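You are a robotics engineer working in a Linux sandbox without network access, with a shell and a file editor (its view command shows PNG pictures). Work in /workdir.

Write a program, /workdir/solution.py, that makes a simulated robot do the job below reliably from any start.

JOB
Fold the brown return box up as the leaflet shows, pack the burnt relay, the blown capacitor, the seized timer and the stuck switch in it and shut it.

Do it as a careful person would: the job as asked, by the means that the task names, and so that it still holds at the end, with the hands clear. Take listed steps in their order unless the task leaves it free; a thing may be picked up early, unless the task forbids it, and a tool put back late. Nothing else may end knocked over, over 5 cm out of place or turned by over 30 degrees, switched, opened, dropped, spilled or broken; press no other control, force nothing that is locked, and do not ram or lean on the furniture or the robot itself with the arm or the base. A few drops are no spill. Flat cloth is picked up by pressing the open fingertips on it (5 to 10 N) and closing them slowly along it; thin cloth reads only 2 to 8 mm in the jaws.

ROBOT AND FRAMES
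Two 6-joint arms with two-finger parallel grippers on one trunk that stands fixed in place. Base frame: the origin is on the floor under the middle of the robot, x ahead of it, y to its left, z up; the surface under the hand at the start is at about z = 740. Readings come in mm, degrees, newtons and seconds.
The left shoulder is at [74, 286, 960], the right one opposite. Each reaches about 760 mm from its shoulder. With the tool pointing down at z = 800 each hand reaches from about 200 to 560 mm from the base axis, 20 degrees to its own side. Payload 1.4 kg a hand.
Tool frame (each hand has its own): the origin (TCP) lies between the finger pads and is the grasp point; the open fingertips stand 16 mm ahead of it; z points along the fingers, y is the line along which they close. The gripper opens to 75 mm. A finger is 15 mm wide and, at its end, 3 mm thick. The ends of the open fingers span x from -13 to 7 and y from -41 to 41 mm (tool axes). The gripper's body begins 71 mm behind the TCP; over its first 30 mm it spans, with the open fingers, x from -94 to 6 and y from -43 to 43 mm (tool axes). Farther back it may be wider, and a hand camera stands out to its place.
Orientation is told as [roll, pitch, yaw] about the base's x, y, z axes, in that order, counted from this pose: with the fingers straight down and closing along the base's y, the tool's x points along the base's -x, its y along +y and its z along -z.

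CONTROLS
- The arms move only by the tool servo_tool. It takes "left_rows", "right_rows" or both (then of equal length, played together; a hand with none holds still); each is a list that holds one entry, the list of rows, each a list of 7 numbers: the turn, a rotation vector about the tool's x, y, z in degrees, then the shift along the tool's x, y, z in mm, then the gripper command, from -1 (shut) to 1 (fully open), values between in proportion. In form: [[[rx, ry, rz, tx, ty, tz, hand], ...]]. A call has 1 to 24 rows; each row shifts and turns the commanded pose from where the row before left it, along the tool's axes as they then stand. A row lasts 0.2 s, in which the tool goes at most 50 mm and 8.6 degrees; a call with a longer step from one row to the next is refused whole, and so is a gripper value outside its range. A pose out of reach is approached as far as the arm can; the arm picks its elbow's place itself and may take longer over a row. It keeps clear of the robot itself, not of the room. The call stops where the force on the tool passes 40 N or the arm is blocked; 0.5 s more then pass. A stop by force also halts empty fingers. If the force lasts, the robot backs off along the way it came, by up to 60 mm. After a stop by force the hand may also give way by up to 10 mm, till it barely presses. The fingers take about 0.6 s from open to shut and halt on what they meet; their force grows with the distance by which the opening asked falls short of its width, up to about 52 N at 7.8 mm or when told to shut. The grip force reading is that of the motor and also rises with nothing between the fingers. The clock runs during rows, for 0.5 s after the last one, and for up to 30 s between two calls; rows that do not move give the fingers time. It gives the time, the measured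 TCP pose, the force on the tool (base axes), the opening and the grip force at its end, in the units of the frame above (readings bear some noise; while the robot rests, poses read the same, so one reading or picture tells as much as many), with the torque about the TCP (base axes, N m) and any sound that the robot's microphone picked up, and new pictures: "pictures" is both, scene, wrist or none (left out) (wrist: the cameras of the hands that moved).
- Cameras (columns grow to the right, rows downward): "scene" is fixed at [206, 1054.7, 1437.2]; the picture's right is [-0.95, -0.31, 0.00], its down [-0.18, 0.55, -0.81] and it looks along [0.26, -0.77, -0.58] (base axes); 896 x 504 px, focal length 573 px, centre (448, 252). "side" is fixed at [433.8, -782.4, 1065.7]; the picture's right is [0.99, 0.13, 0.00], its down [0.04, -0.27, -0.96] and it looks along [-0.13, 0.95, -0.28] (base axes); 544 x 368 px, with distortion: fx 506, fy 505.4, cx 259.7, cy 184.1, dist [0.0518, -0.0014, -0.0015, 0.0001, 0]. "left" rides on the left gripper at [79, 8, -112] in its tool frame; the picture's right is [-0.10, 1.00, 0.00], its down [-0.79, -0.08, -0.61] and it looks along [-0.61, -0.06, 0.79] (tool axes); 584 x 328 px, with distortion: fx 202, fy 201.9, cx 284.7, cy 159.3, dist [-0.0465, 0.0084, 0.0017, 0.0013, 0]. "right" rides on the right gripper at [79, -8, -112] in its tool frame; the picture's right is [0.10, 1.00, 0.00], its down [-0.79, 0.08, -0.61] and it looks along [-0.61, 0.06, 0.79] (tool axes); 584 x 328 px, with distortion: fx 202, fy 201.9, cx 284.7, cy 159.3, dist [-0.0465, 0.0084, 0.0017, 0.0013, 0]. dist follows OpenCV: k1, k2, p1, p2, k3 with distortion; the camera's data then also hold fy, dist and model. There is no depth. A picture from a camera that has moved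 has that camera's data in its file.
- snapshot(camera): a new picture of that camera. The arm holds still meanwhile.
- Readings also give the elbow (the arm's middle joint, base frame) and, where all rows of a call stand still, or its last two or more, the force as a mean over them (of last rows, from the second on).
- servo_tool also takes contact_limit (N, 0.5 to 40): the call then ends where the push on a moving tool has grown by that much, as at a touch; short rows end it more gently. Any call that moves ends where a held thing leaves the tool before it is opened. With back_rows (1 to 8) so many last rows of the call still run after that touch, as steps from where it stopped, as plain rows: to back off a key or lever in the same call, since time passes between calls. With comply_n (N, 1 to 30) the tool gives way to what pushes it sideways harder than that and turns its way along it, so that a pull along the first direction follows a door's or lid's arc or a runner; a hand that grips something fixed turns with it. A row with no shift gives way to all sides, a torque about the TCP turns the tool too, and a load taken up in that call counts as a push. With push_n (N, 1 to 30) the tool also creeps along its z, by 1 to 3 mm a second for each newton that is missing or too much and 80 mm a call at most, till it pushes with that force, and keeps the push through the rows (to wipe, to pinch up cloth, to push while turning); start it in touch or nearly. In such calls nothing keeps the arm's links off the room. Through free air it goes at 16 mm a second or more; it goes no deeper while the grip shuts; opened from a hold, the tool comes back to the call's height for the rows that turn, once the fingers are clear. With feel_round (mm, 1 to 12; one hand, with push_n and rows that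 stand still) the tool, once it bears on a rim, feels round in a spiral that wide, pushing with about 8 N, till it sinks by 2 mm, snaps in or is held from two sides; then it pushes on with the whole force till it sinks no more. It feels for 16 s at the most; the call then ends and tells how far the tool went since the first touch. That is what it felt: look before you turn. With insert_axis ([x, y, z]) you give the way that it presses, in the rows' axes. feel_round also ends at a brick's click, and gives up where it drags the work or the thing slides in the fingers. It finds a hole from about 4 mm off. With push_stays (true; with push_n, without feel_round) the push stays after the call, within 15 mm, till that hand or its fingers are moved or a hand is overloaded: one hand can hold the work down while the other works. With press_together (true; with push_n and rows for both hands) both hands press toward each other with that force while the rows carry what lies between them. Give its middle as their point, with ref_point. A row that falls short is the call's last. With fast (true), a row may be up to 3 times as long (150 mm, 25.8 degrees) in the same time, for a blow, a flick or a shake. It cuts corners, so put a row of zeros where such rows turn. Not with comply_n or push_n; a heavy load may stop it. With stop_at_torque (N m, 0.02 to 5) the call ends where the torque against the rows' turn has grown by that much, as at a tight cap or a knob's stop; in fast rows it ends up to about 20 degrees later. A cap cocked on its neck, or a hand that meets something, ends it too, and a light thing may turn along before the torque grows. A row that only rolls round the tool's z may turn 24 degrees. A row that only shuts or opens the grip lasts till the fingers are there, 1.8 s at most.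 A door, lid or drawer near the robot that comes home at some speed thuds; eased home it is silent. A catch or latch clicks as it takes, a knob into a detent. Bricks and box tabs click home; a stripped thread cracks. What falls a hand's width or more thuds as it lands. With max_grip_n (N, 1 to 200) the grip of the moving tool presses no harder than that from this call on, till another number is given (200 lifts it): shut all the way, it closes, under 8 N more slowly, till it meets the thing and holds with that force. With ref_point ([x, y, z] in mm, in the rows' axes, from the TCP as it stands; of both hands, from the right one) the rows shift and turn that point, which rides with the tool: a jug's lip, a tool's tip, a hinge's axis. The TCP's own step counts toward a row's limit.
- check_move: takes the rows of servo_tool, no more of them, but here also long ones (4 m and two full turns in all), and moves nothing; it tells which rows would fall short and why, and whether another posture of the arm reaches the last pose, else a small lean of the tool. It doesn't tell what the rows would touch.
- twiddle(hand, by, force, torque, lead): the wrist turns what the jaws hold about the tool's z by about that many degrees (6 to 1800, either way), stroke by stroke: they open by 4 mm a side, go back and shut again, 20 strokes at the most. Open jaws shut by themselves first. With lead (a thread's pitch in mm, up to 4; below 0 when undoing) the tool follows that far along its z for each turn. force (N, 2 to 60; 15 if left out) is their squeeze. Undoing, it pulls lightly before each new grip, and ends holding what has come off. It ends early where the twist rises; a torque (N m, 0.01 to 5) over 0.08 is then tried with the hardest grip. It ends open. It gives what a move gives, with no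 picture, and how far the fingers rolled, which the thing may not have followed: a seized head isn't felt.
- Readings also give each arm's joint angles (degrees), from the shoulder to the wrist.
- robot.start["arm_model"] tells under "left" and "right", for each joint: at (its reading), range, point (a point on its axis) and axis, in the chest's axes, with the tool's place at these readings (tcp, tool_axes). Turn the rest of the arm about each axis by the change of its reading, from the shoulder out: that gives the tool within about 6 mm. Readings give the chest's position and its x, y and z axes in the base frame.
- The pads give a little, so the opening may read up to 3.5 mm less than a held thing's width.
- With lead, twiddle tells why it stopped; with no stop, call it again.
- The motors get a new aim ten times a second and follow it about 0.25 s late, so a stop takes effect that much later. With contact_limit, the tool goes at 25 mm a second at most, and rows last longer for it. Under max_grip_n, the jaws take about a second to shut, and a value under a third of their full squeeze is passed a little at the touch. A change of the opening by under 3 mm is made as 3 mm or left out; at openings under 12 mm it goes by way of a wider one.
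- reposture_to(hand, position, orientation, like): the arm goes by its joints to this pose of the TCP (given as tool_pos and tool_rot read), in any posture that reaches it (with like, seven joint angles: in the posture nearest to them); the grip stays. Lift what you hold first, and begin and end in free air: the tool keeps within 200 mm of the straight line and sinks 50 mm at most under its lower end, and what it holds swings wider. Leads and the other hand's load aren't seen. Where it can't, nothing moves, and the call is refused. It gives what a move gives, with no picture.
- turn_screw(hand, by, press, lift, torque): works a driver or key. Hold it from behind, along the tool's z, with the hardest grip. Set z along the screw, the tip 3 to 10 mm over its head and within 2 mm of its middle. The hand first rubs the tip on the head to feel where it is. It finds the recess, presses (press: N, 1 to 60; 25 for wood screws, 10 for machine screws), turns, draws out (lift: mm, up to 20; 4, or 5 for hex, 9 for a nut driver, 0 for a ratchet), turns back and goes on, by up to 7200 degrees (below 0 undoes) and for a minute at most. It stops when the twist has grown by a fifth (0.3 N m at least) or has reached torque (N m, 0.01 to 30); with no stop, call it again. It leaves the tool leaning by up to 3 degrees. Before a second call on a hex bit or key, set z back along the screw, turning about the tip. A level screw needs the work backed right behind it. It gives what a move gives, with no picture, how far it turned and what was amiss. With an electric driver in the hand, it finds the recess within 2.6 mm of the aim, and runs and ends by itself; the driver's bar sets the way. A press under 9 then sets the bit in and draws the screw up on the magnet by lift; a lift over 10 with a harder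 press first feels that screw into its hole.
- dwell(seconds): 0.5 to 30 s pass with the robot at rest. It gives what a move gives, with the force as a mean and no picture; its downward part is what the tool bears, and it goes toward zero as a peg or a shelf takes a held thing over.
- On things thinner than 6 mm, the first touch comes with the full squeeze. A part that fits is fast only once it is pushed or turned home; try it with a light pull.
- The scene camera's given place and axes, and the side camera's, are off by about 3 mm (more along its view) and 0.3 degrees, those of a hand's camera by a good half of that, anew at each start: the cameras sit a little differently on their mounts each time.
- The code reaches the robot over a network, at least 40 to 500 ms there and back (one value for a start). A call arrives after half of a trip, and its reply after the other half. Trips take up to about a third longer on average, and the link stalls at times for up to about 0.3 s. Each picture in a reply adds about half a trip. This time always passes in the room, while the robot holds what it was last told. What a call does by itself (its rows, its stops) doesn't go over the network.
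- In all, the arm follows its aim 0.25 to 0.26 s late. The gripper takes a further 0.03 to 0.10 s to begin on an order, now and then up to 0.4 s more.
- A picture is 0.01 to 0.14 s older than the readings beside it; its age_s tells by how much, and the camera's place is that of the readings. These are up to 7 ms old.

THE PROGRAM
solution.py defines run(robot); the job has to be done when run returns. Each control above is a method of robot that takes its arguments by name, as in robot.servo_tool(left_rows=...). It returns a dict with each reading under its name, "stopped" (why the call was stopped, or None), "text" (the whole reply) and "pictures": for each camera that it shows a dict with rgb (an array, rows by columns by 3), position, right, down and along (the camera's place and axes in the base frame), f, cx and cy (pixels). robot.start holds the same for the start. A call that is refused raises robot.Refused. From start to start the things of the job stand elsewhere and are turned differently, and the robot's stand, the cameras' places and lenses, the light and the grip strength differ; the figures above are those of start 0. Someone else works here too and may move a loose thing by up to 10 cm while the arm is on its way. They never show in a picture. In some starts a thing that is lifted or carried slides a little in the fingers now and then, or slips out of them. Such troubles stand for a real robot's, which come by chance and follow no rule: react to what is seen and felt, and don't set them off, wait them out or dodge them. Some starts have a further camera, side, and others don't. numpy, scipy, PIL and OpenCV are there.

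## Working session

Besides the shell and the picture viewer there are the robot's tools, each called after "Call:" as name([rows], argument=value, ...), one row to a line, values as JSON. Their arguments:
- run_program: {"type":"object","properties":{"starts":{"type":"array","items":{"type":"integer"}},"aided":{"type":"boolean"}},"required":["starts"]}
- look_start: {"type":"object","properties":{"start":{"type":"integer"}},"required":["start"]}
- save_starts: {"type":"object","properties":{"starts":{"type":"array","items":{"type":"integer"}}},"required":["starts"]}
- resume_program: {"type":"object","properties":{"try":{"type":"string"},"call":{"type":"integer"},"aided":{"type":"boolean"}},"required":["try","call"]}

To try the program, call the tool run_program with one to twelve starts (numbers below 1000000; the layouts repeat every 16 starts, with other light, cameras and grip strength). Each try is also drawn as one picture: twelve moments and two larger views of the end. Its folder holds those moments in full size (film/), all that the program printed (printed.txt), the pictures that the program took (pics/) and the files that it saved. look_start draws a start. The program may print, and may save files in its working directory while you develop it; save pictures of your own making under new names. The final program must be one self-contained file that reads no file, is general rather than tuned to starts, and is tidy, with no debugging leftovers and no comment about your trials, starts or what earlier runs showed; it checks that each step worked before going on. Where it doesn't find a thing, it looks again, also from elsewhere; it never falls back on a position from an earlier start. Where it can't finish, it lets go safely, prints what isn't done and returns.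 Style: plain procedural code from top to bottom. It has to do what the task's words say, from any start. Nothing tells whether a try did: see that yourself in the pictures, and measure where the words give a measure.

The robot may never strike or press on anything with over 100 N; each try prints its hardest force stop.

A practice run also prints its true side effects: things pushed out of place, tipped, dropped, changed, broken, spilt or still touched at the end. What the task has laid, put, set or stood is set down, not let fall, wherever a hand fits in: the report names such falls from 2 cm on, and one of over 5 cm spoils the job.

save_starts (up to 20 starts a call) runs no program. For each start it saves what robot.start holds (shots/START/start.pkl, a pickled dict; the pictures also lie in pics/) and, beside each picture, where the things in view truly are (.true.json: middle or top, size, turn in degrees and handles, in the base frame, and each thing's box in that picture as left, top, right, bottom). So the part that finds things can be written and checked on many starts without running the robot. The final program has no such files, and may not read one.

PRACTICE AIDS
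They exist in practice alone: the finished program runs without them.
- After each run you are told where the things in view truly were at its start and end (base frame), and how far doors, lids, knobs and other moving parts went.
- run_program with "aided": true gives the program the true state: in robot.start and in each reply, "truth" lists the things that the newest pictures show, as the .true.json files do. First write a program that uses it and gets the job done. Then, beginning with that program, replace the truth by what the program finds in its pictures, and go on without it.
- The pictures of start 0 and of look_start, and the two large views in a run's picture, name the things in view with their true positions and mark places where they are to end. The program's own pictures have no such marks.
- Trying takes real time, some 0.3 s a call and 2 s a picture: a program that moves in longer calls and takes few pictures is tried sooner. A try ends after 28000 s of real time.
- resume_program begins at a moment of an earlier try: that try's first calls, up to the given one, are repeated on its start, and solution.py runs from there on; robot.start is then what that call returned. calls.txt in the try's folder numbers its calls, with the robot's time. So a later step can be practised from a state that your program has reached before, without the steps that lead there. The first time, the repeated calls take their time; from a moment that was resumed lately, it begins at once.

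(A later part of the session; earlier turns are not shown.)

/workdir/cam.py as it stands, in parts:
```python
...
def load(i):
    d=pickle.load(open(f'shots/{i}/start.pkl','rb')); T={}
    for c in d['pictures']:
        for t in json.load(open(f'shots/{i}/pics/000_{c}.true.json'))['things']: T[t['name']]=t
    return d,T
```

```bash
cd /workdir; grep -n "===== 17" runs/072_start194/log.txt runs/072_start198/log.txt; n=$(grep "===== 17" runs/072_start198/log.txt | awk '{print $NF}'); ./lg 072_start198 $n 999 | cut -c1-170 | sed -e 's/WT=90 //; s/FW=89 IW=90 //; s/[LR][BF]e=[0-9]* //g' | grep -v PARTS; ls runs/072_start200 runs/072_start200/pics | head -80 | tr '\n' ' '
```

```text
runs/072_start194/log.txt:590:===== 17 shut the lid after call 465
runs/072_start198/log.txt:659:===== 17 shut the lid after call 511
511 r:  box(384,-185,741,84) |  box(384,-186,736,87) 0.94
===== 17 shut the lid after call 511
513 r:  box(384,-185,741,84) |  FL=64 box(374,-183,733,86) 0.87
514 l:  box(384,-185,741,84) |  FL=64 box(386,-182,735,87) 0.80
515 move_both L(0,270,49) e(-2,6,4) F(2,0,-1) o75 R(-16,-88,22) e(-2,0,-4) F(1,-1,-1)
516 move_both L(-3,64,69) e(4,26,-19) F(-1,7,0) o75 R(-16,-81,27) e(1,-6,-6) F(0,-5,0)
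517 move_both L(-6,59,57) e(4,20,-16) F(0,6,1) o75 R(-16,-81,27) e(1,-7,-6) F(0,-4,2)
518 move_both L(-6,60,57) e(5,1,3) F(1,1,2) o75 R(-14,-135,47) e(-1,3,1) F(-1,1,1)
519 move_both L(-6,60,57) e(5,1,3) F(0,1,1) o75 R(-31,-139,69) e(-1,1,-1) F(0,0,0) o75
520 r: BW=90 LID=60 box(381,-182,741,86) |  BW=90 LID=61 box(371,-177,735,87) 0.92
521 tuck_flap R(3,-91,84) e(1,-1,-1) F(0,-1,1) o60 FL=54 BW=90 WT=85 LID=60 FW=89 IW=94 LW=93 box(381,-182,741,86 t0)
522 move_both L(8,55,56) e(4,3,0) F(-2,2,1) o75 R(0,-85,73) e(1,-1,1) F(0,-3,-1) o60
523 move_both L(8,55,57) e(4,8,-4) F(2,0,0) o75 R(0,-80,67) e(4,-2,3) F(0,-3,2) o60
524 move_both L(8,54,57) e(4,23,-18) F(1,5,1) o75 R(0,-75,66) e(8,-7,4) F(-1,-5,4) o60
525 move_both L(7,53,58) e(10,54,-52) F(-1,13,1) o75 R(1,-73,66) e(19,-21,0) F(0,-12,4) o60
FIT FLAP True [('back wall', 84), ('lid', 70), ('flap', 83)] (0,1,-4) good 0.80 of 29
527 move_both L(5,53,57) e(8,60,-53) F(-2,14,1) o75 R(2,-71,56) e(25,-26,-9) F(-1,-13,2) o42
528 move_both L(5,52,56) e(6,67,-54) F(-2,15,-1) o75 R(4,-71,50) e(31,-32,-11) F(2,-16,2) o30
529 move_both L(4,51,53) e(4,73,-55) F(-4,16,1) o75 R(6,-72,47) e(34,-39,-11) F(0,-16,5) o21
530 move_both L(6,47,52) e(3,9,7) F(1,3,3) o75 R(7,-83,37) e(5,-8,-4) F(-1,-2,0) o20
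531 move_both L(7,42,44) e(9,-5,16) F(-1,1,4) o75 R(2,-106,96) e(-4,2,-7) F(-1,0,-1) o21
533 shut_lid R(1,-64,49) e(5,4,12) F(-2,0,8) o24
534 move_both L(1,93,114) e(-4,1,-5) F(3,-2,0) o75 R(1,-64,49) e(5,4,12) F(-1,1,9) o24
535 shut_lid R(-2,-94,107) e(-2,1,-5) F(1,1,0) o24
537 lid_is_shut R(-1,-213,89) e(-3,2,-3) F(-1,2,0) o75
538 r: LID=95 box(382,-193,741,87) |  FL=90 box(367,-194,734,86) 0.94
##### The box is folded, packed and shut.
##### 0:0/0s 1:0/222s 2:105/22s 3:116/19s 4:127/73s 5:171/75s 6:217/37s 7:234/82s 8:272/36s 9:287/52s 10:311/101s 11:361/15s 12:370/49s 13:398/51s 14:425/45s 15:448/22s 1

runs/072_start200: calls.txt film film.png log.txt pics printed.txt shot003.pkl shot005.pkl shot013.pkl shot015.pkl shot023.pkl shot025.pkl shot035.pkl shot037.pkl shot044.pkl shot046.pkl shot050.pkl shot052.pkl shot056.pkl shot058.pkl shot062.pkl shot064.pkl shot066.pkl shot073.pkl shot075.pkl shot077.pkl shot084.pkl shot086.pkl shot088.pkl shot099.pkl shot101.pkl shot103.pkl shot113.pkl shot115.pkl shot117.pkl shot129.pkl shot131.pkl shot133.pkl shot143.pkl shot145.pkl shot147.pkl shot152.pkl shot157.pkl shot160.pkl shot162.pkl shot167.pkl shot172.pkl shot175.pkl shot177.pkl shot182.pkl shot187.pkl shot190.pkl shot192.pkl shot197.pkl shot202.pkl shot206.pkl shot213.pkl shot215.pkl shot224.pkl shot226.pkl shot255.pkl shot257.pkl shot265.pkl shot267.pkl shot273.pkl shot275.pkl shot276.pkl shot293.pkl shot297.pkl shot302.pkl shot304.pkl shot305.pkl shot319.pkl shot321.pkl shot322.pkl shot338.pkl shot340.pkl shot341.pkl shot358.pkl 
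```

```bash
cd /workdir; ls runs/072_start200/pics | tail -32 | tr '\n' ' '; ls runs/072_start200/film; cat mp.py; grep -E "^(503|537|569) " runs/072_start200/log.txt | cut -c1-250; grep -E "^(526) " runs/072_start198/log.txt | cut -c1-250; tail -5 runs/072_start200/calls.txt
```

```text
571_right.json 571_right.png 573_scene.json 573_scene.png 577_right.json 577_right.png 578_left.json 578_left.png 584_right.json 584_right.png 586_right.json 586_right.png 587_right.json 587_right.png 592_right.json 592_right.png 606_right.json 606_right.png 608_scene.json 608_scene.png 612_right.json 612_right.png 613_left.json 613_left.png 619_right.json 619_right.png 620_right.json 620_right.png 625_right.json 625_right.png 638_right.json 638_right.png 00_0s.png
01_56s.png
02_96s.png
03_137s.png
04_208s.png
05_324s.png
06_456s.png
07_626s.png
08_753s.png
09_929s.png
10_1076s.png
11_1214s.png
import sys,glob,cv2,numpy as np
d=sorted(glob.glob('/workdir/runs/%s*/'%(sys.argv[1] if sys.argv[1]!='-' else '[0-9]')))[-1]
ims=[]
for n in sys.argv[2:]:
    f=sorted(glob.glob(d+'pics/*%s*.png'%n))[0]; im=cv2.resize(cv2.imread(f),(584,328)); cv2.putText(im,f.split('/')[-1],(4,320),0,0.5,(255,255,255),1,cv2.LINE_AA); ims.append(im)
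while len(ims)%2: ims.append(ims[0]*0)
cv2.imwrite('/workdir/v/mp.png',np.vstack([np.hstack(ims[i:i+2]) for i in range(0,len(ims),2)]))
503     flap_is_folded>flap_is_folded right TRUE WT=90 FW=90 IW=90 FL=100 LID=63 BW=91 LFe=90 LBe=92 RBe=92 LW=94 RW=93 box(386,-182,742,87 t0)
537     flap_is_folded>flap_is_folded right TRUE WT=90 FW=90 BW=90 FL=98 LID=66 LFe=90 LBe=90 RBe=90 LW=94 RW=93 LS=91 box(409,-183,742,84 t0)
569     flap_is_folded>flap_is_folded right TRUE WT=90 FW=90 IW=90 BW=90 FL=98 LID=65 LFe=90 LBe=90 RBe=90 LW=91 LS=91 box(442,-123,741,79 t0)
526     flap_is_folded>flap_is_folded right TRUE WT=85 FL=86 BW=90 FW=90 IW=94 LID=61 LBe=90 LFe=91 RFe=91 RBe=90 box(381,-181,741,86 t0)
578 1199.8 s servo_tool
579 1205.2 s servo_tool
580 1207.6 s servo_tool
581 1207.8 s snapshot
582 1213.5 s servo_tool
```

```bash
cd /workdir; cat > sh6.py <<'E'
import sys,pickle,cv2,numpy as np
ims=[]
for a in sys.argv[1:]:
    t,n=a.split(':'); import glob; d=glob.glob('runs/%s*'%t)[0]
    cam,r,_=pickle.load(open('%s/shot%03d.pkl'%(d,int(n)),'rb')); im=r['pictures'][cam]['rgb'][...,::-1].copy()
    im=cv2.resize(im,(876,492),interpolation=cv2.INTER_CUBIC); cv2.putText(im,a,(4,480),0,0.6,(255,255,255),1,cv2.LINE_AA); ims.append(im)
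while len(ims)%2: ims.append(ims[0]*0)
cv2.imwrite('v/sh.png',np.vstack([np.hstack(ims[i:i+2]) for i in range(0,len(ims),2)]))
E
python3 sh6.py 072_start200:503 072_start200:537 072_start200:569 072_start198:526
```

```text
(no output)
```

View /workdir/v/sh.png

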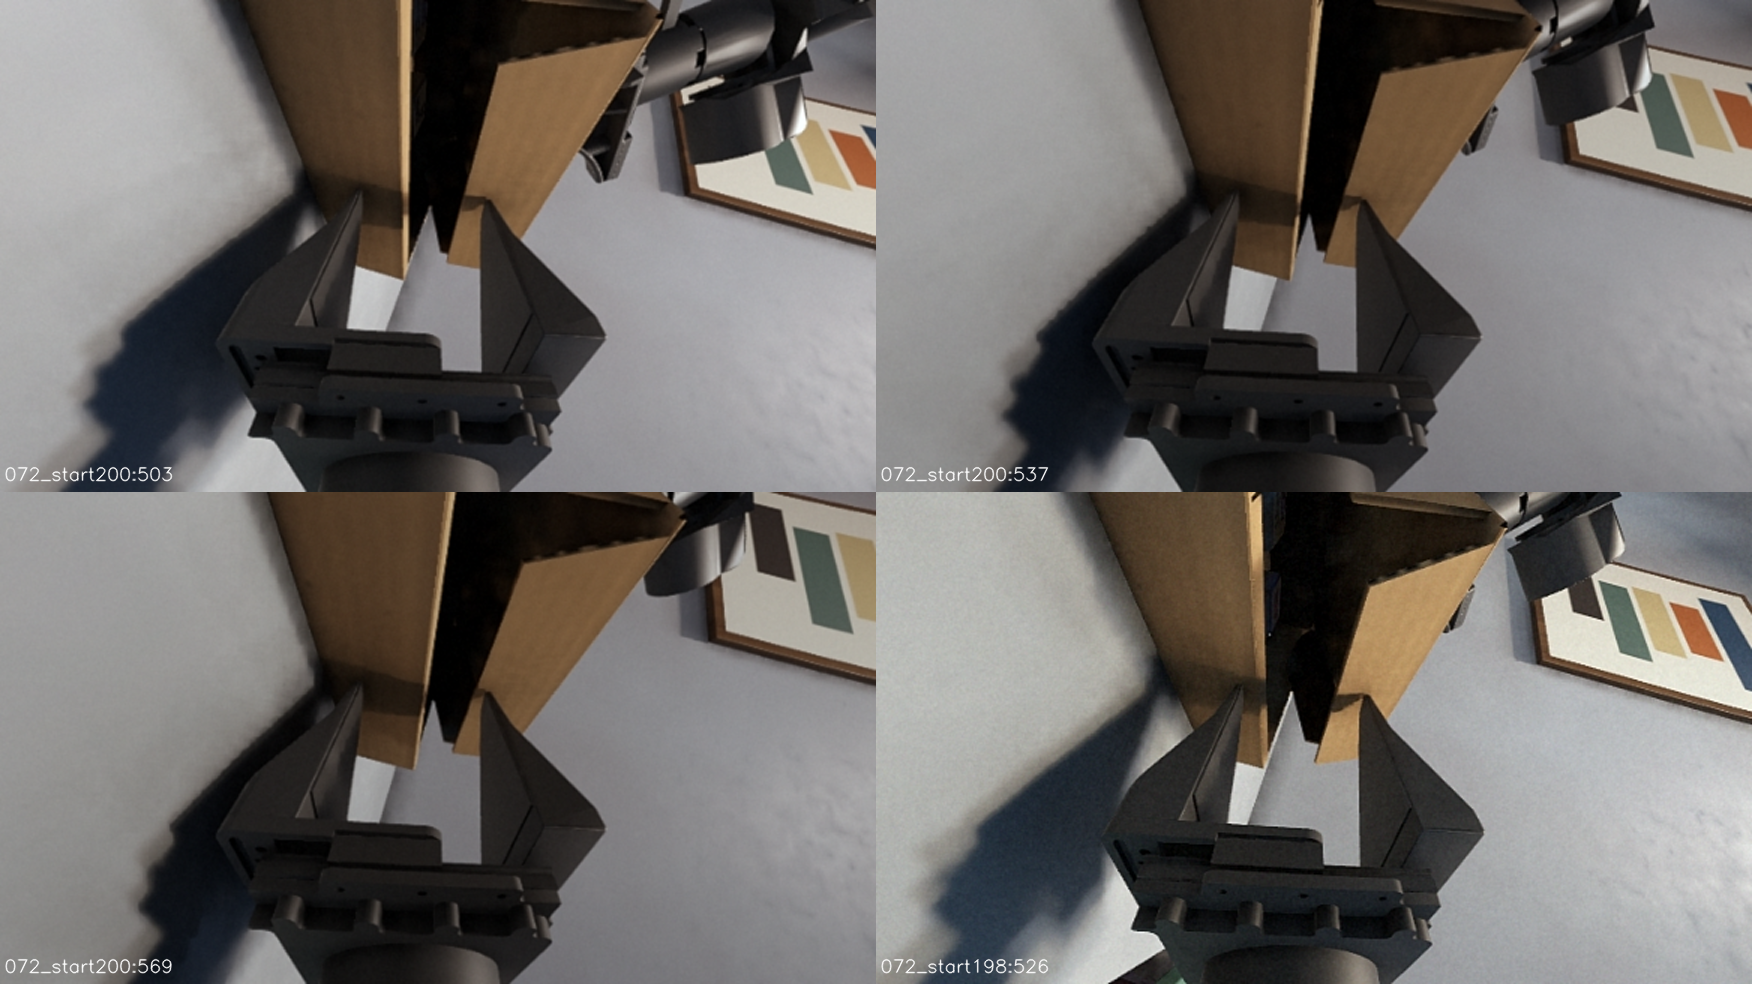

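```bash
cd /workdir; for t in 070 071 072_start194 072_start192; do d=$(ls -d runs/${t}* | head -1); echo == $d; grep -E "tuck_flap|FIT FLAP|flap_is_folded|shut_lid r|#####|!!" $d/log.txt | awk '/tuck_flap/{f=1} f' | sed -e 's/ [0-9]*\/[0-9]* [a-z_>]* r[0-9]*//; s/WT=90 //; s/FW=[0-9]* //; s/IW=90 //; s/[LR][BF]e=[0-9]* //g; s/-0\([,)]\)/0\1/g' | cut -c1-150 | head -34; done
```

```text
== runs/070_start187
444 L(-1,34,57) e(9,-8,24) F(-1,5,6) o74 R(-7,-154,103) e(-2,1,-1) F(-1,1,0) o60 BW=90 LID=86 FL=37 LW=93 WT=86 LS=91 IW=93 box(386,-188,741,91 t0)
446 R(2,-65,58) e(4,1,22) F(0,0,13) o24 WT=86 BW=90 FL=4 IW=93 LID=89 LW=93 box(386,-188,741,91 t0)
448 R(-3,-95,109) e(-3,0,-3) F(0,0,0) o24 FL=24 WT=86 IW=93 LID=74 BW=85 LW=93 LS=91 box(386,-188,741,91 t0)
##### Trouble when trying to shut the lid: the lid does not stay shut.
481 R(0,-91,64) e(-1,-1,-2) F(0,0,0) o60 WT=86 BW=85 FL=65 IW=93 LID=71 LW=93 LS=91 RW=92 RS=89 box(389,-222,741,90 t0)
482 L(7,69,61) e(5,-4,7) F(0,1,1) o75 R(-1,-87,59) e(1,-3,-1) F(1,-1,-1) o60 WT=86 BW=85 FL=70 IW=93 LID=71 LW=93 LS=91 RW=92 RS=89 box(389,-222,741,9
483 L(7,68,62) e(5,2,2) F(1,1,2) o75 R(-3,-79,56) e(1,-3,-3) F(0,-1,0) o60 WT=86 BW=85 IW=93 FL=84 LID=71 LW=93 LS=91 RW=92 RS=89 box(389,-222,741,90 
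484 L(5,57,68) e(3,11,-7) F(0,3,1) o75 R(-5,-72,57) e(2,-6,-3) F(1,-4,0) o60 WT=86 FL=85 IW=93 BW=85 LID=72 LW=93 LS=91 RW=92 RS=89 box(388,-216,741,8
485 L(4,49,74) e(8,45,-43) F(0,10,0) o75 R(-9,-63,57) e(6,-14,-9) F(-1,-5,0) o60 WT=86 FL=95 IW=93 LID=65 BW=90 LW=93 LS=91 RW=92 RS=89 box(386,-210,7
486     flap_is_folded>flap_is_folded right TRUE WT=86 FL=95 IW=93 LID=65 BW=90 LW=93 LS=91 RW=92 RS=89 box(386,-210,741,88 t0)
        FIT FLAP True [('back wall', 88), ('lid', 69), ('flap', 93)] (3,13,-5) good 0.93 of 30
487 L(8,52,71) e(11,54,-44) F(-3,14,3) o75 R(-18,-56,44) e(13,-23,-13) F(0,-10,-1) o42 WT=86 IW=93 FL=108 LID=69 BW=90 LW=93 LS=91 RW=92 RS=89 box(385
488 L(22,53,69) e(25,62,-42) F(2,11,1) o75 R(-28,-50,36) e(8,-24,-18) F(-2,-11,-2) o28 WT=86 IW=93 FL=108 LID=74 BW=90 LW=93 LS=91 RS=89 box(390,-203,
489 L(27,51,67) e(29,66,-40) F(1,11,5) o75 R(-30,-48,36) e(11,-30,-15) F(0,-10,0) o22 WT=86 FL=109 IW=93 LID=78 BW=90 LW=93 LS=91 RS=89 box(391,-202,7
490 L(29,56,70) e(28,-2,30) F(0,1,1) o75 R(-29,-54,38) e(3,-3,6) F(-1,-3,3) o16 WT=87 FL=99 IW=92 BW=87 LID=85 LW=93 LS=91 RS=89 box(390,-200,748,76 t
      !! ['stopped in row 1 (right hand): the held thing left the tool; the commanded pose is now the measured one']
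491 L(16,47,53) e(19,-20,30) F(-1,3,6) o75 R(-31,-81,91) e(-1,5,-3) F(-1,1,1) o20 BW=90 LID=93 WT=87 IW=92 FL=87 LW=93 LS=91 RS=90 box(385,-210,741,77
493 R(1,-63,54) e(4,6,18) F(1,0,12) o23 WT=87 IW=92 FL=87 BW=90 LID=93 LW=93 LS=91 RS=90 box(385,-210,741,77 t0)
495 R(-1,-92,107) e(-1,3,-5) F(2,1,-1) o24 WT=87 IW=92 FL=85 BW=88 LID=95 LW=93 RS=90 LS=91 box(385,-210,741,77 t0)
##### The box is folded, packed and shut.
##### 17:432/126s  real 701
== runs/071_start187
458 R(-1,-94,76) e(-2,-4,-2) F(0,-2,0) o60 
459 L(-8,45,66) e(3,2,1) F(0,3,2) o74 R(-1,-90,69) e(1,-4,2) F(0,-1,1) o60 
460 L(-10,44,66) e(1,6,-4) F(-3,4,1) o74 R(-2,-84,65) e(2,-5,2) F(0,-3,1) o60 
461 L(-10,43,67) e(3,21,-18) F(0,4,2) o75 R(-3,-76,61) e(5,-9,0) F(0,-6,3) o60 
462 L(-10,40,69) e(10,52,-54) F(1,10,2) o75 R(-3,-74,62) e(15,-23,-5) F(1,-9,2) o60 
463     flap_is_folded>flap_is_folded right TRUE WT=86 FL=91 IW=93 BW=90 LID=64 LW=93 LS=91 box(386,-173,741,90 t0)
        FIT FLAP True [('back wall', 88), ('lid', 68), ('flap', 88)] (-1,2,-4) good 0.94 of 32
464 L(-11,39,68) e(8,56,-55) F(-2,11,3) o75 R(-6,-73,50) e(19,-26,-11) F(0,-8,1) o42 
465 L(-12,37,65) e(6,64,-57) F(-2,13,2) o75 R(-5,-74,43) e(24,-33,-15) F(0,-9,0) o28 
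466 L(-12,36,63) e(5,69,-57) F(-2,14,3) o75 R(-3,-74,40) e(27,-40,-15) F(2,-13,1) o22 
467 L(-11,34,62) e(3,5,9) F(-4,4,2) o74 R(-2,-82,36) e(4,-5,1) F(0,-1,1) o21 
468 L(-9,24,58) e(9,-15,21) F(-1,2,2) o74 R(-7,-112,94) e(-3,-1,-3) F(1,0,0) o21 
470 R(1,-65,48) e(3,1,13) F(-3,0,9) o24 
472 R(-3,-96,108) e(-3,-1,-4) F(2,1,-1) o24 
##### The box is folded, packed and shut.
##### 17:432/74s  real 470
== runs/072_start194
477 R(3,-95,71) e(0,-2,-1) F(0,-2,0) o60 WT=89 FL=52 BW=90 LID=65 LW=93 box(388,-162,741,91 t0)
478 L(-11,56,50) e(5,5,1) F(0,1,0) o75 R(-1,-87,64) e(2,-3,3) F(0,-1,1) o60 
479 L(-12,56,49) e(4,11,-4) F(-3,4,2) o75 R(-1,-82,61) e(3,-6,4) F(0,-2,1) o60 
480 L(-12,54,50) e(3,27,-18) F(0,6,2) o75 R(-2,-77,59) e(7,-12,3) F(-1,-5,2) o60 
481 L(-13,52,51) e(7,63,-55) F(-1,13,2) o75 R(-2,-74,59) e(17,-25,0) F(0,-12,4) o60 
482     flap_is_folded>flap_is_folded right TRUE WT=89 FL=90 BW=90 LID=67 LW=93 box(388,-161,741,91 t0)
        FIT FLAP True [('back wall', 90), ('lid', 68), ('flap', 93)] (-1,4,-1) good 1.00 of 32
483 L(-14,52,50) e(5,67,-55) F(-1,12,1) o75 R(-5,-72,46) e(20,-25,-7) F(-1,-10,1) o41 
484 L(-15,48,48) e(2,72,-55) F(-2,14,1) o75 R(-5,-72,37) e(24,-31,-15) F(1,-9,1) o30 
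485 L(-14,54,45) e(2,84,-55) F(1,1,1) o75 R(-1,-76,35) e(30,-42,-15) F(-2,-2,3) o20  
      !! ['stopped in row 3 (right hand): the held thing left the tool; the commanded pose is now the measured one']
486 L(-14,47,45) e(3,11,9) F(-1,6,4) o75 R(0,-78,35) e(5,1,7) F(-2,-1,3) o20 
487 L(-12,31,36) e(8,-13,16) F(0,2,2) o75 R(-4,-110,88) e(-4,4,-4) F(0,1,-2) o22 
489 R(-1,-64,42) e(1,5,8) F(-1,-1,6) o25 
491 R(-3,-91,108) e(-3,4,-4) F(0,0,-1) o25 
##### The box is folded, packed and shut.
##### 0:0/0s 1:0/142s 2:58/33s 3:74/19s 4:85/78s 5:131/78s 6:177/38s 7:194/34s 8:209/37s 9:225/53s 10:249/102s 11:299/14s 12:308/78s 13:353/49s 14:379
== runs/072_start192
581 R(1,-89,71) e(1,-1,0) F(0,-2,0) o61 WT=91 FL=68 BW=90 LID=64 IW=88 box(389,-169,741,97 t0)
582 L(-18,60,43) e(3,5,2) F(0,1,3) o75 R(0,-84,66) e(3,-4,4) F(1,-1,0) o61 
583 L(-18,59,43) e(3,11,-3) F(-1,3,1) o75 R(-1,-78,61) e(4,-4,4) F(0,0,0) o61 
584 L(-19,58,43) e(2,28,-18) F(-1,6,4) o75 R(0,-76,61) e(8,-13,5) F(0,-7,2) o61 
585 L(-21,57,45) e(4,65,-57) F(-1,11,5) o75 R(2,-74,61) e(19,-26,2) F(1,-12,3) o60 
586     flap_is_folded>flap_is_folded right TRUE WT=91 IW=88 FL=97 BW=90 LID=64 box(389,-167,741,99 t0)
        FIT FLAP True [('back wall', 89), ('lid', 65), ('flap', 101)] (0,5,0) good 0.94 of 32
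587 L(-30,51,44) e(-6,64,-57) F(-6,16,3) o75 R(6,-73,43) e(24,-28,-12) F(2,-12,0) o42 
588 L(-31,41,48) e(-8,63,-50) F(-3,13,2) o75 R(11,-79,35) e(34,-41,-18) F(2,-14,1) o28 
589 L(-29,37,50) e(-7,65,-44) F(-3,14,4) o75 R(17,-81,37) e(43,-51,-15) F(3,-12,0) o19 
590 L(-26,42,53) e(-3,3,25) F(1,1,0) o75 R(24,-87,38) e(11,-3,8) F(-2,-2,2) o16  
      !! ['stopped in row 1 (right hand): the held thing left the tool; the commanded pose is now the measured one']
591 L(-19,19,55) e(8,-30,43) F(-2,7,10) o75 R(22,-140,78) e(6,-21,-15) F(1,-6,-3) o20 
593 R(-22,-43,44) e(-5,4,10) F(-1,-1,0) o24 
595 R(-6,-89,109) e(-6,6,-3) F(3,2,-1) o24 
##### Trouble when trying to shut the lid: the lid does not stay shut.
##### Trouble when trying to shut the lid: the box has been moved.
##### Trouble when trying to shut the lid: the right hand missed the side wall.
##### Not done: shut the lid.
##### 0:0/0s 1:0/163s 2:86/30s 3:102/18s 4:113/71s 5:160/92s 6:217/79s 7:255/64s 8:285/34s 9:301/32s 10:316/97s 11:367/13s 12:376/73s 13:420/101s 14:4
```

```bash
cd /workdir; ./lg 072_start192 569 580 | cut -c1-170 | sed -e 's/WT=9. //; s/[LR][BF]e=[0-9]* //g' | grep -v PARTS;  ./lg 072_start192 592 700 all | cut -c1-190 | sed -e 's/WT=9. //; s/[LR][BF]e=[0-9]* //g'
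```

```text
569 r:  box(394,-168,741,91) |   box(394,-173,739,90) 0.74
===== 17 shut the lid after call 569
571 r:  box(394,-168,741,91) |  FL=70 box(398,-165,743,90) 0.87
572 l:  box(394,-168,741,91) |  FL=70 box(392,-165,733,90) 0.66
573 move_both L(0,267,51) e(-1,5,7) F(0,1,1) o75 R(4,-87,35) e(-1,-1,-3) F(1,0,0)
574 move_both L(-9,59,66) e(-3,24,-24) F(-4,9,2) o75 R(4,-83,40) e(2,-10,-5) F(-1,-5,2)
575 move_both L(-11,56,60) e(4,23,-12) F(-2,8,2) o75 R(5,-83,40) e(2,-11,-5) F(-1,-5,0)
576 move_both L(-10,57,59) e(6,3,7) F(1,1,2) o75 R(6,-133,59) e(1,3,1) F(-2,1,0)
577 move_both L(-10,57,59) e(6,3,7) F(1,1,4) o75 R(-28,-139,70) e(2,1,0) F(0,0,1) o74
578 r: BW=90 LID=56 box(388,-166,741,96) |  BW=90 LID=60 box(400,-169,744,92) 0.78
579 move_both L(-18,60,43) e(4,2,5) F(-2,4,2) o75 R(-31,-138,69) e(-1,2,-1) F(-1,1,0) o74
580 r: LID=63 box(388,-168,741,97) |  LID=65 box(401,-170,745,92) 0.81
592 go R(13,-85,97) e(13,-20,0) F(1,-3,1) o24
593 shut_lid R(-22,-43,44) e(-5,4,10) F(-1,-1,0) o24
594 move_both L(-23,74,106) e(-4,-6,-4) F(3,-4,0) o75 R(-21,-43,44) e(-4,4,10) F(0,-2,2) o24
595 shut_lid R(-6,-89,109) e(-6,6,-3) F(3,2,-1) o24
596 go L(-162,598,171) e(3,0,-14) F(0,-1,0) o46
597 lid_is_shut R(-6,-200,94) e(-6,11,6) F(0,1,2) o75
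598 r: FL=-21 LID=89 box(410,-300,741,104) |  FL=90 box(431,-161,741,88) 0.49
##### Trouble when trying to shut the lid: the lid does not stay shut.
599 go R(-207,-263,193) e(-1,4,4) F(0,-1,1) o60
600 s: FL=-42 LID=54 BW=50 box(410,-300,741,104) | LOCATE scene True BW=91 LID=86 FL=55 box(430,-367,740,98) 
601 go R(85,3,72) e(-7,3,-6) F(-2,1,1) o40
603 s:  box(410,-300,741,104) | LOCATE scene True LID=86 box(418,-302,740,103) 
603 s:  box(410,-300,741,104) | failed LID=86 box(416,-304,740,102) 
##### Trouble when trying to shut the lid: the box has been moved.
604 go R(-223,-69,195) e(-2,3,5) F(0,-3,2) o13
605 s:  box(410,-300,741,104) | LOCATE scene True BW=91 LID=86 FL=55 box(444,-445,740,97) 
606 go R(84,37,72) e(-8,2,-6) F(0,0,1) o40
608 s:  box(410,-300,741,104) | LOCATE scene True LID=86 box(443,-437,740,97) 
608 s:  box(410,-300,741,104) |  LID=86 box(444,-444,740,97) 0.06
609 take_wall R(89,37,26) e(-10,4,-8) F(2,-1,0) o40
610 settle R(90,36,24) e(-11,6,-12) F(-3,1,0) o40
611 grip R(91,37,23) e(-10,7,-13) F(-5,1,0)
##### Trouble when trying to shut the lid: the right hand missed the side wall.
612 let_go R(81,43,13) e(-10,6,-10) F(2,-2,-1)
613 release R(78,43,66) e(-9,6,-16) F(3,-2,-1) o25
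614 go R(-225,57,196) e(-2,3,6) F(-1,2,-1)
##### Not done: shut the lid.
##### 0:0/0s 1:0/163s 2:86/30s 3:102/18s 4:113/71s 5:160/92s 6:217/79s 7:255/64s 8:285/34s 9:301/32s 10:316/97s 11:367/13s 12:376/73s 13:420/101s 14:481/42s 15:503/21s 16:513/89s 17:569/83s 
```

```bash
cd /workdir; sed -n 312,326p p/e_fold.py; ./lg 072_start196 252 340 | cut -c1-170 | sed -e 's/[LR][BF]e=[0-9]* //g'; n=$(grep "===== 10" runs/072_start194/log.txt | awk '{print $NF}'); ./lg 072_start194 $n $((n+30)) | cut -c1-170 | sed -e 's/[LR][BF]e=[0-9]* //g'
```

```text
        move('right', [pressing('right', arc(K, a, np.interp(a, [45, 70], [93, 86])), R,
                                1.8 * ray(K, a + 90) - (a < 50) * 1.5 * ray(K, a)) for a in range(20, 71, 10)], step=14)
        poses = (-60, 40, 1.5, 0), (-36, 44, 2, 0), (-18, 42, 3, 1)
    move('right', [straddling(K, v, z, 56, 50, push, down, 2) for v, z, push, down in (*poses, (-3, 36, 4, 2))],
         step=10, max_grip_n=200)
    return K


def roll_front(K):
    """Rolls the inner wall down over the ears, between the fingers. Gives a place to hold the doubled wall at."""
    for name, angle in (('front wall', 52), ('wall top', 56), ('inner wall', 32)):
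        expect(name, angle)
    for push in (4, 7, 9):
        move('right', [straddling(K, -3, 35, 46, 36, push, 3)], step=10)
        for z, gap, lean, down in ((34, 34, 32, 5), (33, 28, 22, 9), (30, 28, 0, 12), (16, 28, 0, 12), (12, 28, 0, 18)):
===== 10 fold the front wall after call 252
255 r:  box(426,-9,741,-4) |  LS=88 RS=91 box(427,-17,742,-4) 0.96
256 take_wall R(90,-2,28) e(-3,1,3) F(0,1,1) o40
257 grip R(91,-3,25) e(-2,1,0) F(-1,0,0) o2
258 slide R(147,63,27) e(-2,0,-1) F(-2,4,2) o2
260 r: RS=92 box(394,-167,741,94) |  LS=88 box(389,-173,742,92) 0.96
262 r:  box(394,-167,741,94) |  LS=88 box(389,-181,740,92) 0.92
263 take_wall R(-94,-35,29) e(1,3,2) F(0,0,2) o40
264 settle R(-93,-37,27) e(-1,0,1) F(-1,0,0) o40
265 grip R(-93,-37,27) e(0,0,2) F(0,0,1) o2
266 rock R(-93,-79,51) e(9,7,8) F(-2,3,6) o2
267 rock R(-91,-36,29) e(0,-1,1) F(-2,-3,2) o2
271 l: LS=88 FW=22 box(393,-161,741,97) |  box(387,-172,741,94) 0.75
272 pin L(-15,16,2) e(30,-72,92) F(-2,3,20)
273 r:  box(393,-161,741,97) |  FW=41 box(406,-190,742,96) 0.84
274 get_under R(2,-206,10) e(-1,4,22) F(3,-3,4)
275 get_under R(1,-206,10) e(1,-37,-8) F(2,-3,2)
!! ['right hand out of reach, : row 2 (row 2: joint 4 at its end (1 is at the shoulder); short by 10.0 mm and 1.0 degrees)']
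276 stand_front R(-1,-103,94) e(0,0,-2) F(2,-2,-1)
277 stand_front R(-1,-56,64) e(1,0,-1) F(1,-1,0) o56
278 roll_front R(-1,-52,54) e(3,2,0) F(2,-1,0) o46
279 roll_front R(-4,-58,42) e(0,2,-1) F(0,-1,0) o34
280 roll_front R(-5,-61,29) e(0,1,-1) F(2,0,0) o28
281 roll_front R(-4,-51,15) e(2,2,0) F(3,0,-1) o28
282 roll_front R(-1,-65,17) e(-1,4,-4) F(0,0,1) o22
283 roll_front R(0,-68,18) e(0,4,-2) F(1,0,0) o16
284 roll_front R(0,-72,19) e(0,3,-2) F(2,0,-1) o10
285 grip R(0,-72,19) e(0,2,-2) F(1,0,0)
##### Trouble when trying to fold the front wall: the inner wall did not roll in.
286 let_go R(0,-71,19) e(0,1,0) F(-2,0,0)
292 s:  box(393,-161,741,97) | LOCATE scene True FW=52 box(403,-220,740,98) 
295 r:  box(393,-161,741,97) |  FW=52 box(396,-229,741,97) 0.69
296 take_wall R(91,2,27) e(2,2,2) F(-2,0,2) o40
297 settle R(92,1,27) e(2,3,1) F(0,0,0) o40
298 grip R(89,1,26) e(0,3,0) F(3,0,1) o2
299 slide R(89,44,29) e(-1,-4,1) F(0,-1,1) o2
300 settle R(90,48,28) e(-2,-4,1) F(-1,-1,1) o2
303 s:  box(388,-112,741,95) | LOCATE scene True FW=52 box(397,-168,740,96) 
303 s:  box(388,-112,741,95) |  FW=52 box(388,-175,742,96) 0.72
304 go_both L(81,170,130) e(91,154,32) F(-4,3,0) R(-22,-204,86) e(-22,8,15) F(0,1,1)
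!! ['right hand out of reach, : row 19 (row 19: joint 4 at its end (1 is at the shoulder); short by 27.0 mm and 0.0 degrees)']
306 go R(-17,-204,81) e(-17,8,9) F(-1,1,0)
!! ['right hand out of reach, : row 1 (row 1: joint 4 at its end (1 is at the shoulder); short by 17.0 mm and 0.0 degrees)']
308 s:  box(388,-112,741,95) | LOCATE scene True FW=52 box(390,-107,740,95) 
308 s:  box(388,-112,741,95) | failed FW=52 box(385,-113,740,95) 
##### Trouble when trying to fold the front wall: the box is not as it should be.
312 s:  box(388,-112,741,95) | LOCATE scene True FW=52 box(396,-169,740,95) 
316 s:  box(388,-112,741,95) | LOCATE scene True FW=52 box(390,-107,740,95) 
316 s:  box(388,-112,741,95) | failed FW=52 box(385,-113,740,95) 
##### Trouble when trying to fold the front wall: the box is not as it should be.
##### Not done: fold the front wall, bend the back wall, fold the right wing, fold the left wing, fold the flap, raise the back wall, pack the parts, shut the lid.
##### 0:0/0s 1:0/200s 2:97/21s 3:108/20s 4:119/49s 5:148/52s 6:177/38s 7:194/66s 8:222/34s 9:237/36s 10:252/134s FAILED  real 3042

===== 10 fold the front wall after call 249
252 r:  box(398,-7,741,-4) |  LS=89 RS=91 box(394,-16,745,-6) 0.43
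253 take_wall R(91,-1,28) e(2,0,1) F(0,0,1) o40
254 grip R(91,-1,26) e(2,0,-2) F(0,1,0) o2
255 slide R(146,103,29) e(2,2,0) F(-1,2,0) o2
256 settle R(146,102,29) e(3,3,1) F(1,2,1) o2
258 r: RS=92 box(391,-164,741,89) |  LS=89 box(391,-162,741,86) 0.89
260 r:  box(391,-164,741,89) |  LS=89 box(371,-176,743,87) 0.56
261 take_wall R(-94,-37,28) e(-1,-2,1) F(0,1,1) o40
262 settle R(-93,-36,27) e(-2,-3,0) F(-2,-1,2) o40
263 grip R(-92,-37,27) e(-1,-4,0) F(-2,-1,1) o2
264 rock R(-92,-89,48) e(12,-1,4) F(0,1,2) o2
265 rock R(-92,-40,28) e(-1,-5,0) F(-1,-3,1) o2
269 l: LS=88 FW=20 box(373,-171,741,87) |  box(373,-162,741,86) 0.68
270 pin L(-14,17,-2) e(36,-60,82) F(-1,2,19)
271 r:  box(373,-171,741,87) |  box(378,-176,743,86) 0.90
272 get_under R(3,-213,3) e(3,-5,13) F(1,-4,3)
273 get_under R(-1,-173,12) e(-1,-4,1) F(0,0,0)
274 stand_front R(-1,-115,84) e(0,-10,-5) F(2,-3,-1)
275 stand_front R(-1,-72,57) e(2,-13,-2) F(1,-6,1) o56
276 roll_front R(-1,-64,53) e(2,-7,4) F(3,-5,2) o45
277 roll_front R(-1,-63,50) e(2,0,12) F(1,-2,5) o34
278 roll_front R(-1,-65,39) e(3,1,13) F(2,-2,5) o28
279 roll_front R(-2,-63,28) e(0,-7,15) F(-3,-2,8) o28
```

```bash
cd /workdir; cat vt.py; cat p/b_see.py | sed -n 1,245p
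```

```text
import numpy as np, cv2, pickle, time
def load_mod(files=('a_arm','b_see')):
    import types
    M=types.ModuleType('M'); exec(compile(''.join(open(f'/workdir/p/{f}.py').read() for f in files),'M','exec'),M.__dict__); return M
def draw(M,view,fit,scale=2,txt=''):
    im=cv2.resize(cv2.cvtColor(view.rgb,cv2.COLOR_RGB2BGR),None,fx=scale,fy=scale,interpolation=cv2.INTER_CUBIC)
    m=cv2.resize(view.free,None,fx=scale,fy=scale)<0.5; im[m,1]=np.minimum(255,im[m,1].astype(int)+25)
    e=M.visible_edges(view,fit)
    if len(e.rim):
        s=M.edge_strength(view,e,1).max(1)
        for p,r,k in zip(M.project(view,e.points),e.rim,s):
            c=((0,255,0) if r else (255,255,0)) if k>0.3 else ((0,0,255) if r else (255,0,255))
            cv2.circle(im,tuple(np.round((p+0.5)*scale-0.5).astype(int)),1,c,-1)
    cv2.putText(im,txt,(4,im.shape[0]-8),cv2.FONT_HERSHEY_SIMPLEX,0.45,(255,255,255),1,cv2.LINE_AA)
    return im
np.set_printoptions(precision=1,suppress=True,linewidth=200)
def shot(M,d,n):
    cam,r,st=pickle.load(open(f'/workdir/runs/{d}/shot{int(n):03d}.pkl','rb'))
    vars(M.S).update({'camera':'scene','compared':set(),'offset':{c:np.zeros(3) for c in ('scene','left','right')},**st}); M.S.reply=r
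    return M.make_view(cam,r['pictures'][cam]),{t['name']:t for t in r.get('truth') or []}
ALL=('a_arm','b_see','c_look','d_parts','e_fold')


# ---------------------------------------------------------------- the blank

def block(u0, u1, v0, v1):
    return [(u0, v0), (u1, v0), (u1, v1), (u0, v1)]


def list_panels():
    """Name, parent, a point of the crease, the way out from it and the outline, all as it lies flat."""
    panels = [('floor', None, (0, 0), (0, 1), block(-91.5, 91.5, -81.5, 81.5)),
              ('front wall', 'floor', (0, -81.7), (0, -1), block(-92.5, 92.5, -130.8, -81.7)),
              ('wall top', 'front wall', (0, -130.8), (0, -1), block(-88, 88, -137.4, -130.8)),
              ('inner wall', 'wall top', (0, -137.4), (0, -1), block(-86.5, 86.5, -183.5, -137.4)),
              ('back wall', 'floor', (0, 81.5), (0, 1), block(-90, 90, 81.5, 130.4)),
              ('lid', 'back wall', (0, 130.4), (0, 1), block(-86.7, 86.7, 130.4, 283.7)),
              ('flap', 'lid', (0, 283.7), (0, 1), [(-82, 283.7), (82, 283.7), (70, 324), (-70, 324)])]
    for side, s in SIGN.items():
        for name, parent, (u, v), (du, dv), outline in (
                ('side', 'floor', (91.5, 0), (1, 0), block(91.5, 140.5, -78.3, 78.3)),
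                ('front ear', side + ' side', (0, -78.3), (0, -1), [(95.5, -137), (129, -137), (138.5, -119),
                                                                    (138.5, -78.3), (95.5, -78.3)]),
                ('back ear', side + ' side', (0, 78.3), (0, 1), [(94.5, 78.3), (139, 78.3), (139, 115),
                                                                 (128, 134), (94.5, 134)]),
                ('wing', 'lid', (86.7, 0), (1, 0), [(86.7, 136), (104, 145), (118, 161), (128.5, 182),
                                                    (128.5, 260), (86.7, 276)])):
            panels.append((side + ' ' + name, parent, (s * u, v), (s * du, dv),
                           [(s * a, b) for a, b in outline[::s]]))
    return panels


def list_edges():
    """Points along all outlines with their panel and direction, and each outline as half planes."""
    owner, points, along, fences = [], [], [], np.zeros((len(PANELS), 8, 3))
    for k, panel in enumerate(PANELS):
        corners = np.c_[panel[4], np.zeros(len(panel[4]))]
        for j, (a, b) in enumerate(zip(corners, np.roll(corners, -1, 0))):
            n = max(1, round(np.linalg.norm(b - a) / 7))
            out = np.cross(unit(b - a), UP)
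            fences[k, j] = out[0], out[1], -out @ a
            owner += [k] * n
            points += [a + (b - a) * (i + 0.5) / n for i in range(n)]
            along += [unit(b - a)] * n
    return np.array(owner), np.array(points), np.array(along), fences


def line_of(name):
    """A panel and all that it hangs on."""
    return [] if name is None else [name] + line_of(PANELS[NAMES.index(name)][1])


PANELS = list_panels()
NAMES = [panel[0] for panel in PANELS]
OWNER, EDGE, EDGE_WAY, FENCES = list_edges()
HANGS_ON = np.array([[other in line_of(name) for other in NAMES] for name in NAMES])
CREASE = np.array([(*panel[2], 0) for panel in PANELS], float)
AXIS = np.cross([(*panel[3], 0) for panel in PANELS], UP)
FOLDS = 6       # a fit's figures: x, y, z of the box, the camera's turn, the box's heading, the folds


def panel_frames(fit, pivot):
    """Turn and shift that take each panel from the flat blank to where a camera sees it."""
    turns = Rotation.from_rotvec(AXIS * np.radians(fit[FOLDS:])[:, None]).as_matrix()
    error = Rotation.from_rotvec(np.radians(fit[3:6])).as_matrix()
    R, t = [error @ turn(UP, fit[FOLDS] - 90)], [pivot + error @ (fit[:3] + 1.5 * UP - pivot)]
    for k in range(1, len(PANELS)):
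        j = NAMES.index(PANELS[k][1])
        R.append(R[j] @ turns[k])
        t.append(t[j] + R[j] @ (CREASE[k] - turns[k] @ CREASE[k]))
    return np.array(R), np.array(t)


def first_hits(R, t, eye, rays):
    """The nearest panel on each ray (-1 for none) and how far off it is."""
    start = np.einsum('kji,kj->ki', R, eye - t)
    local = np.einsum('kji,nj->kni', R, rays)
    far = -start[:, None, 2] / (local[..., 2] + 1e-9)
    points = start[:, None] + far[..., None] * local
    points[..., 2] = 1
    far[((points @ FENCES.transpose(0, 2, 1)).max(2) > 0.4) | (far < 0)] = 1e6
    return np.where(far.min(0) < 1e6, far.argmin(0), -1), far.min(0)


# ---------------------------------------------------------------- pictures

def project(view, points):
    """Column and row of points; far outside the picture for those that the camera cannot see."""
    d = np.asarray(points, float) - view.position
    z = d @ view.along
    x, y = d @ view.right / np.maximum(z, 1), d @ view.down / np.maximum(z, 1)
    r2 = np.minimum(x * x + y * y, 6)
    k1, k2, p1, p2, k3 = view.dist
    g = 1 + r2 * (k1 + r2 * (k2 + r2 * k3))
    x, y = x * g + 2 * p1 * x * y + p2 * (r2 + 2 * x * x), y * g + p1 * (r2 + 2 * y * y) + 2 * p2 * x * y
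    pixels = np.stack([view.f * x + view.cx - 0.5, view.fy * y + view.cy - 0.5], -1)
    return np.where((z > 1)[..., None], np.clip(pixels, -9000, 9000), -9000).astype(np.float32)


def sample(view, image, points):
    """The image's values at a grid of points; 0 outside it."""
    return cv2.remap(image, project(view, points), None, cv2.INTER_LINEAR)


def robot_hulls(hand, margin):
    """Convex clouds of points that cover a hand and its arm."""
    p, R = read_pose(hand)
    _, _, at, _ = arm_pose(hand, joints(hand))
    half = opening(hand) / 2
    hulls = [[(x, s * (half + y), z) for x, z, thick in ((7, 17, 3), (-7, 17, 3), (9, -72, 26), (-82, -72, 26))
              for y in (0, thick)] for s in (-1, 1)]
    hulls.append([(x, y, z) for x in (-96, 4) for y in (-52, 52) for z in (-65, -101)])
    hulls = [p + np.array(hull, float) @ R.T for hull in hulls]
    balls = unit([(x, y, z) for x in (-1, 0, 1) for y in (-1, 0, 1) for z in (-1, 0, 1) if x or y or z])
    hulls = [(hull[:, None] + margin * balls).reshape(-1, 3) for hull in hulls]
    if margin > 3:
        neck, eye = p + R @ [-44, 0, -115], p + R @ [85, 0, -122]
        for a, b, radius in ((neck, at[4], 42), (neck, eye, 16), (eye, eye, 26), (at[3], at[3], 55),
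                             (at[3], at[2], 45), (at[2], at[1], 50), (at[1], at[0], 60)):
            hulls.append(np.vstack([a + (radius + margin) * balls, b + (radius + margin) * balls]))
    return hulls


def table_grid(x0, x1, y0, y1, step, height=0):
    x, y = np.meshgrid(np.arange(x0, x1, step), np.arange(y0, y1, step), indexing='ij')
    return np.stack([x, y, np.full(x.shape, TABLE + height)], -1)


def make_view(camera, picture):
    """A picture with its camera's data, and maps of what is free of the robot and what is card."""
    view = SimpleNamespace(camera=camera, **{'fy': picture['f'], 'dist': np.zeros(5), **picture})
    view.pivot = tip(camera) if camera in HANDS else np.array(view.position, float)
    view.free = np.ones(view.rgb.shape[:2], np.float32)
    for hand in HANDS:
        for hull in robot_hulls(hand, 2 if hand == camera else 8):
            hull = hull[(hull - view.position) @ view.along > 25]
            if len(hull) > 2:
                cv2.fillConvexPoly(view.free, cv2.convexHull(project(view, hull).astype(np.int32)), 0)
    rgb = cv2.GaussianBlur(view.rgb.astype(np.float32), (0, 0), 0.7)
    grid = table_grid(300, 720, -450, 300, 6)
    seen = sample(view, rgb, grid)[sample(view, view.free, grid) > 0.99]
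    seen = seen if len(seen) > 200 else rgb.reshape(-1, 3)
    warmth = (seen[:, 0] - seen[:, 2]) / (seen[:, 0] + seen[:, 2] + 12)
    grey = seen[warmth < max(0.1, np.percentile(warmth, 10))]
    white = np.median(grey[grey.sum(1) >= np.median(grey.sum(1))], 0)
    view.colour = rgb / white
    red, blue = view.colour[..., 0], view.colour[..., 2]
    view.card = np.clip(((red - blue) / (red + blue + 0.08) - 0.03) / 0.12, 0, 1)
    view.light = np.log(view.colour.mean(2) + 0.08)
    return view


def take_view(camera):
    return make_view(camera, S.robot.snapshot(camera=camera)['pictures'][camera])


# ---------------------------------------------------------------- fitting the box to a picture

def visible_edges(view, fit):
    """The outline points that a view should show. Their normals are a pixel long and point off the card."""
    R, t = panel_frames(fit, view.pivot)
    points = np.einsum('nij,nj->ni', R[OWNER], EDGE) + t[OWNER]
    keep = np.flatnonzero(sample(view, view.free, points[None])[0] > 0.99)
    far = np.linalg.norm(points[keep] - view.position, axis=1)
    keep = keep[first_hits(R, t, view.position, unit(points[keep] - view.position))[1] > far - 6]
    points, owner = points[keep], OWNER[keep]
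    rays = unit(points - view.position)
    pixel = ((points - view.position) @ view.along / view.f)[:, None]
    along = np.einsum('nij,nj->ni', R[owner], EDGE_WAY[keep])
    normal = unit(np.cross(along, rays) + 1e-9)
    a, b = (first_hits(R, t, view.position, unit(points + s * normal * (2.5 * pixel + 2) - view.position))[0]
            for s in (-1, 1))
    faces = [R[k, :, 2] * np.sign((R[k, :, 2] * rays).sum(1))[:, None] for k in (a, b)]
    rim = (a < 0) != (b < 0)
    ridge = (a >= 0) & (b >= 0) & ((faces[0] * faces[1]).sum(1) < 0.75)
    normal[a < 0] *= -1
    points = points + normal * (1.5 * rim * np.abs((R[owner, :, 2] * normal).sum(1)))[:, None]
    use = rim | ridge
    return SimpleNamespace(points=points[use], normal=(normal * pixel)[use], along=(along * pixel)[use],
                           owner=owner[use], rim=rim[use], R=R, t=t)


def edge_strength(view, edges, reach):
    """How much each place along each normal, up to reach pixels either way, looks like its edge."""
    steps = np.arange(-reach - 2, reach + 3)[:, None]
    line = edges.points[:, None] + steps * edges.normal[:, None]
    maps = np.dstack([view.card, view.light, view.free])
    card, light, free = np.moveaxis(
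        sum(sample(view, maps, line + s * edges.along[:, None]) for s in (-1.5, 0, 1.5)) / 3, 2, 0)
    rim = (card[:, :-4] + card[:, 1:-3] - card[:, 3:-1] - card[:, 4:]) / 2
    ridge = np.tanh(3.5 * np.abs(light[:, 1:-3] - light[:, 3:-1])) * np.minimum(card[:, :-4], card[:, 4:])
    strength = np.where(edges.rim[:, None], np.maximum(rim, 0), 0.8 * ridge)
    return strength * (np.minimum(free[:, :-4], free[:, 4:]) > 0.99)


def edge_slopes(view, fit, edges):
    """By how many pixels each edge point moves along its normal for each of the fit's figures."""
    normal = edges.normal / (edges.normal ** 2).sum(1)[:, None]
    axes = np.einsum('kij,kj->ki', edges.R, np.vstack([UP, AXIS[1:]]))
    pivots = np.einsum('kij,kj->ki', edges.R, CREASE) + edges.t
    folds = (np.cross(edges.points[:, None] - pivots, normal[:, None]) * axes).sum(2) * HANGS_ON[edges.owner]
    return np.hstack([normal, np.radians(np.cross(edges.points - view.pivot, normal)), np.radians(folds)])


def refine(view, start, guess, doubt, narrowing=(1, 0.7, 0.45, 0.3, 0.2, 0.1, 0.05, 0.02)):
    """Moves a fit from start till the model's edges lie on the picture's, held back by guess and doubt."""
    fit = start
    for k in narrowing:
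        edges = visible_edges(view, fit)
        if len(edges.rim) < 8:
            break
        J = edge_slopes(view, fit, edges)
        width = np.clip(1.3 * k * np.linalg.norm(J * doubt, axis=1), 1.5, 16)
        reach = int(2 * width.max()) + 1
        steps = np.arange(-reach, reach + 1)
        strength = edge_strength(view, edges, reach)
        liked = strength * np.exp(-0.5 * (steps / width[:, None]) ** 2)
        near = strength ** 3 * (np.abs(steps - steps[liked.argmax(1)][:, None]) <= 2)
        offset = near @ steps / (near.sum(1) + 1e-9)
        trust = np.clip(2 * near.max(1) ** (1 / 3) - 0.4, 0, 1) * (liked.max(1) > 0.05)
        trust *= np.where(edges.rim, 1, 0.5) / (2 + width ** 2 / 4)
        change = np.zeros(len(fit))
        for scale in (1.5, 0.8, 0.5):
            weight = trust / (1 + ((offset - J @ change) / (scale * width + 0.4)) ** 2) ** 2
            A = J.T @ (weight[:, None] * J) + np.diag(doubt ** -2.0)
            change = np.linalg.solve(A, J.T @ (weight * offset) + (guess - fit) / doubt ** 2)
        fit = fit + change
    return fit


def support(view, fit):
    """How well a picture bears a fit out: in all, as a length of rim, and as a share of the rim that can show.

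    Beyond the bare table the ground may be as brown as the card."""
    edges = visible_edges(view, fit)
    if edges.rim.sum() < 8:
        return 0, 0, 0
    good = np.clip(edge_strength(view, edges, 1).max(1) / 0.5, 0, 1)
    rays = edges.points - view.position
    gaps = np.linalg.norm(np.cross(rays[:, None], unit(rays)), axis=2)
    weight = 1 / np.maximum(1 - gaps / 7, 0).sum(1)
    x, y, _ = (view.position + rays * (TABLE - view.position[2]) / np.minimum(rays[:, 2:], -1)).T
    off_table = (x < 305) | (x > 760) | (y < -380) | (x > 470) & (y > 280)
    merged = off_table & (sample(view, view.card, (edges.points + 3 * edges.normal)[None])[0] > 0.5)
    rim = weight * edges.rim * np.where(merged, good + 0.01, 1)
    return weight @ np.where(edges.rim, good - 0.4, 0.6 * (good - 0.15)), rim @ good, rim @ good / rim.sum()
```

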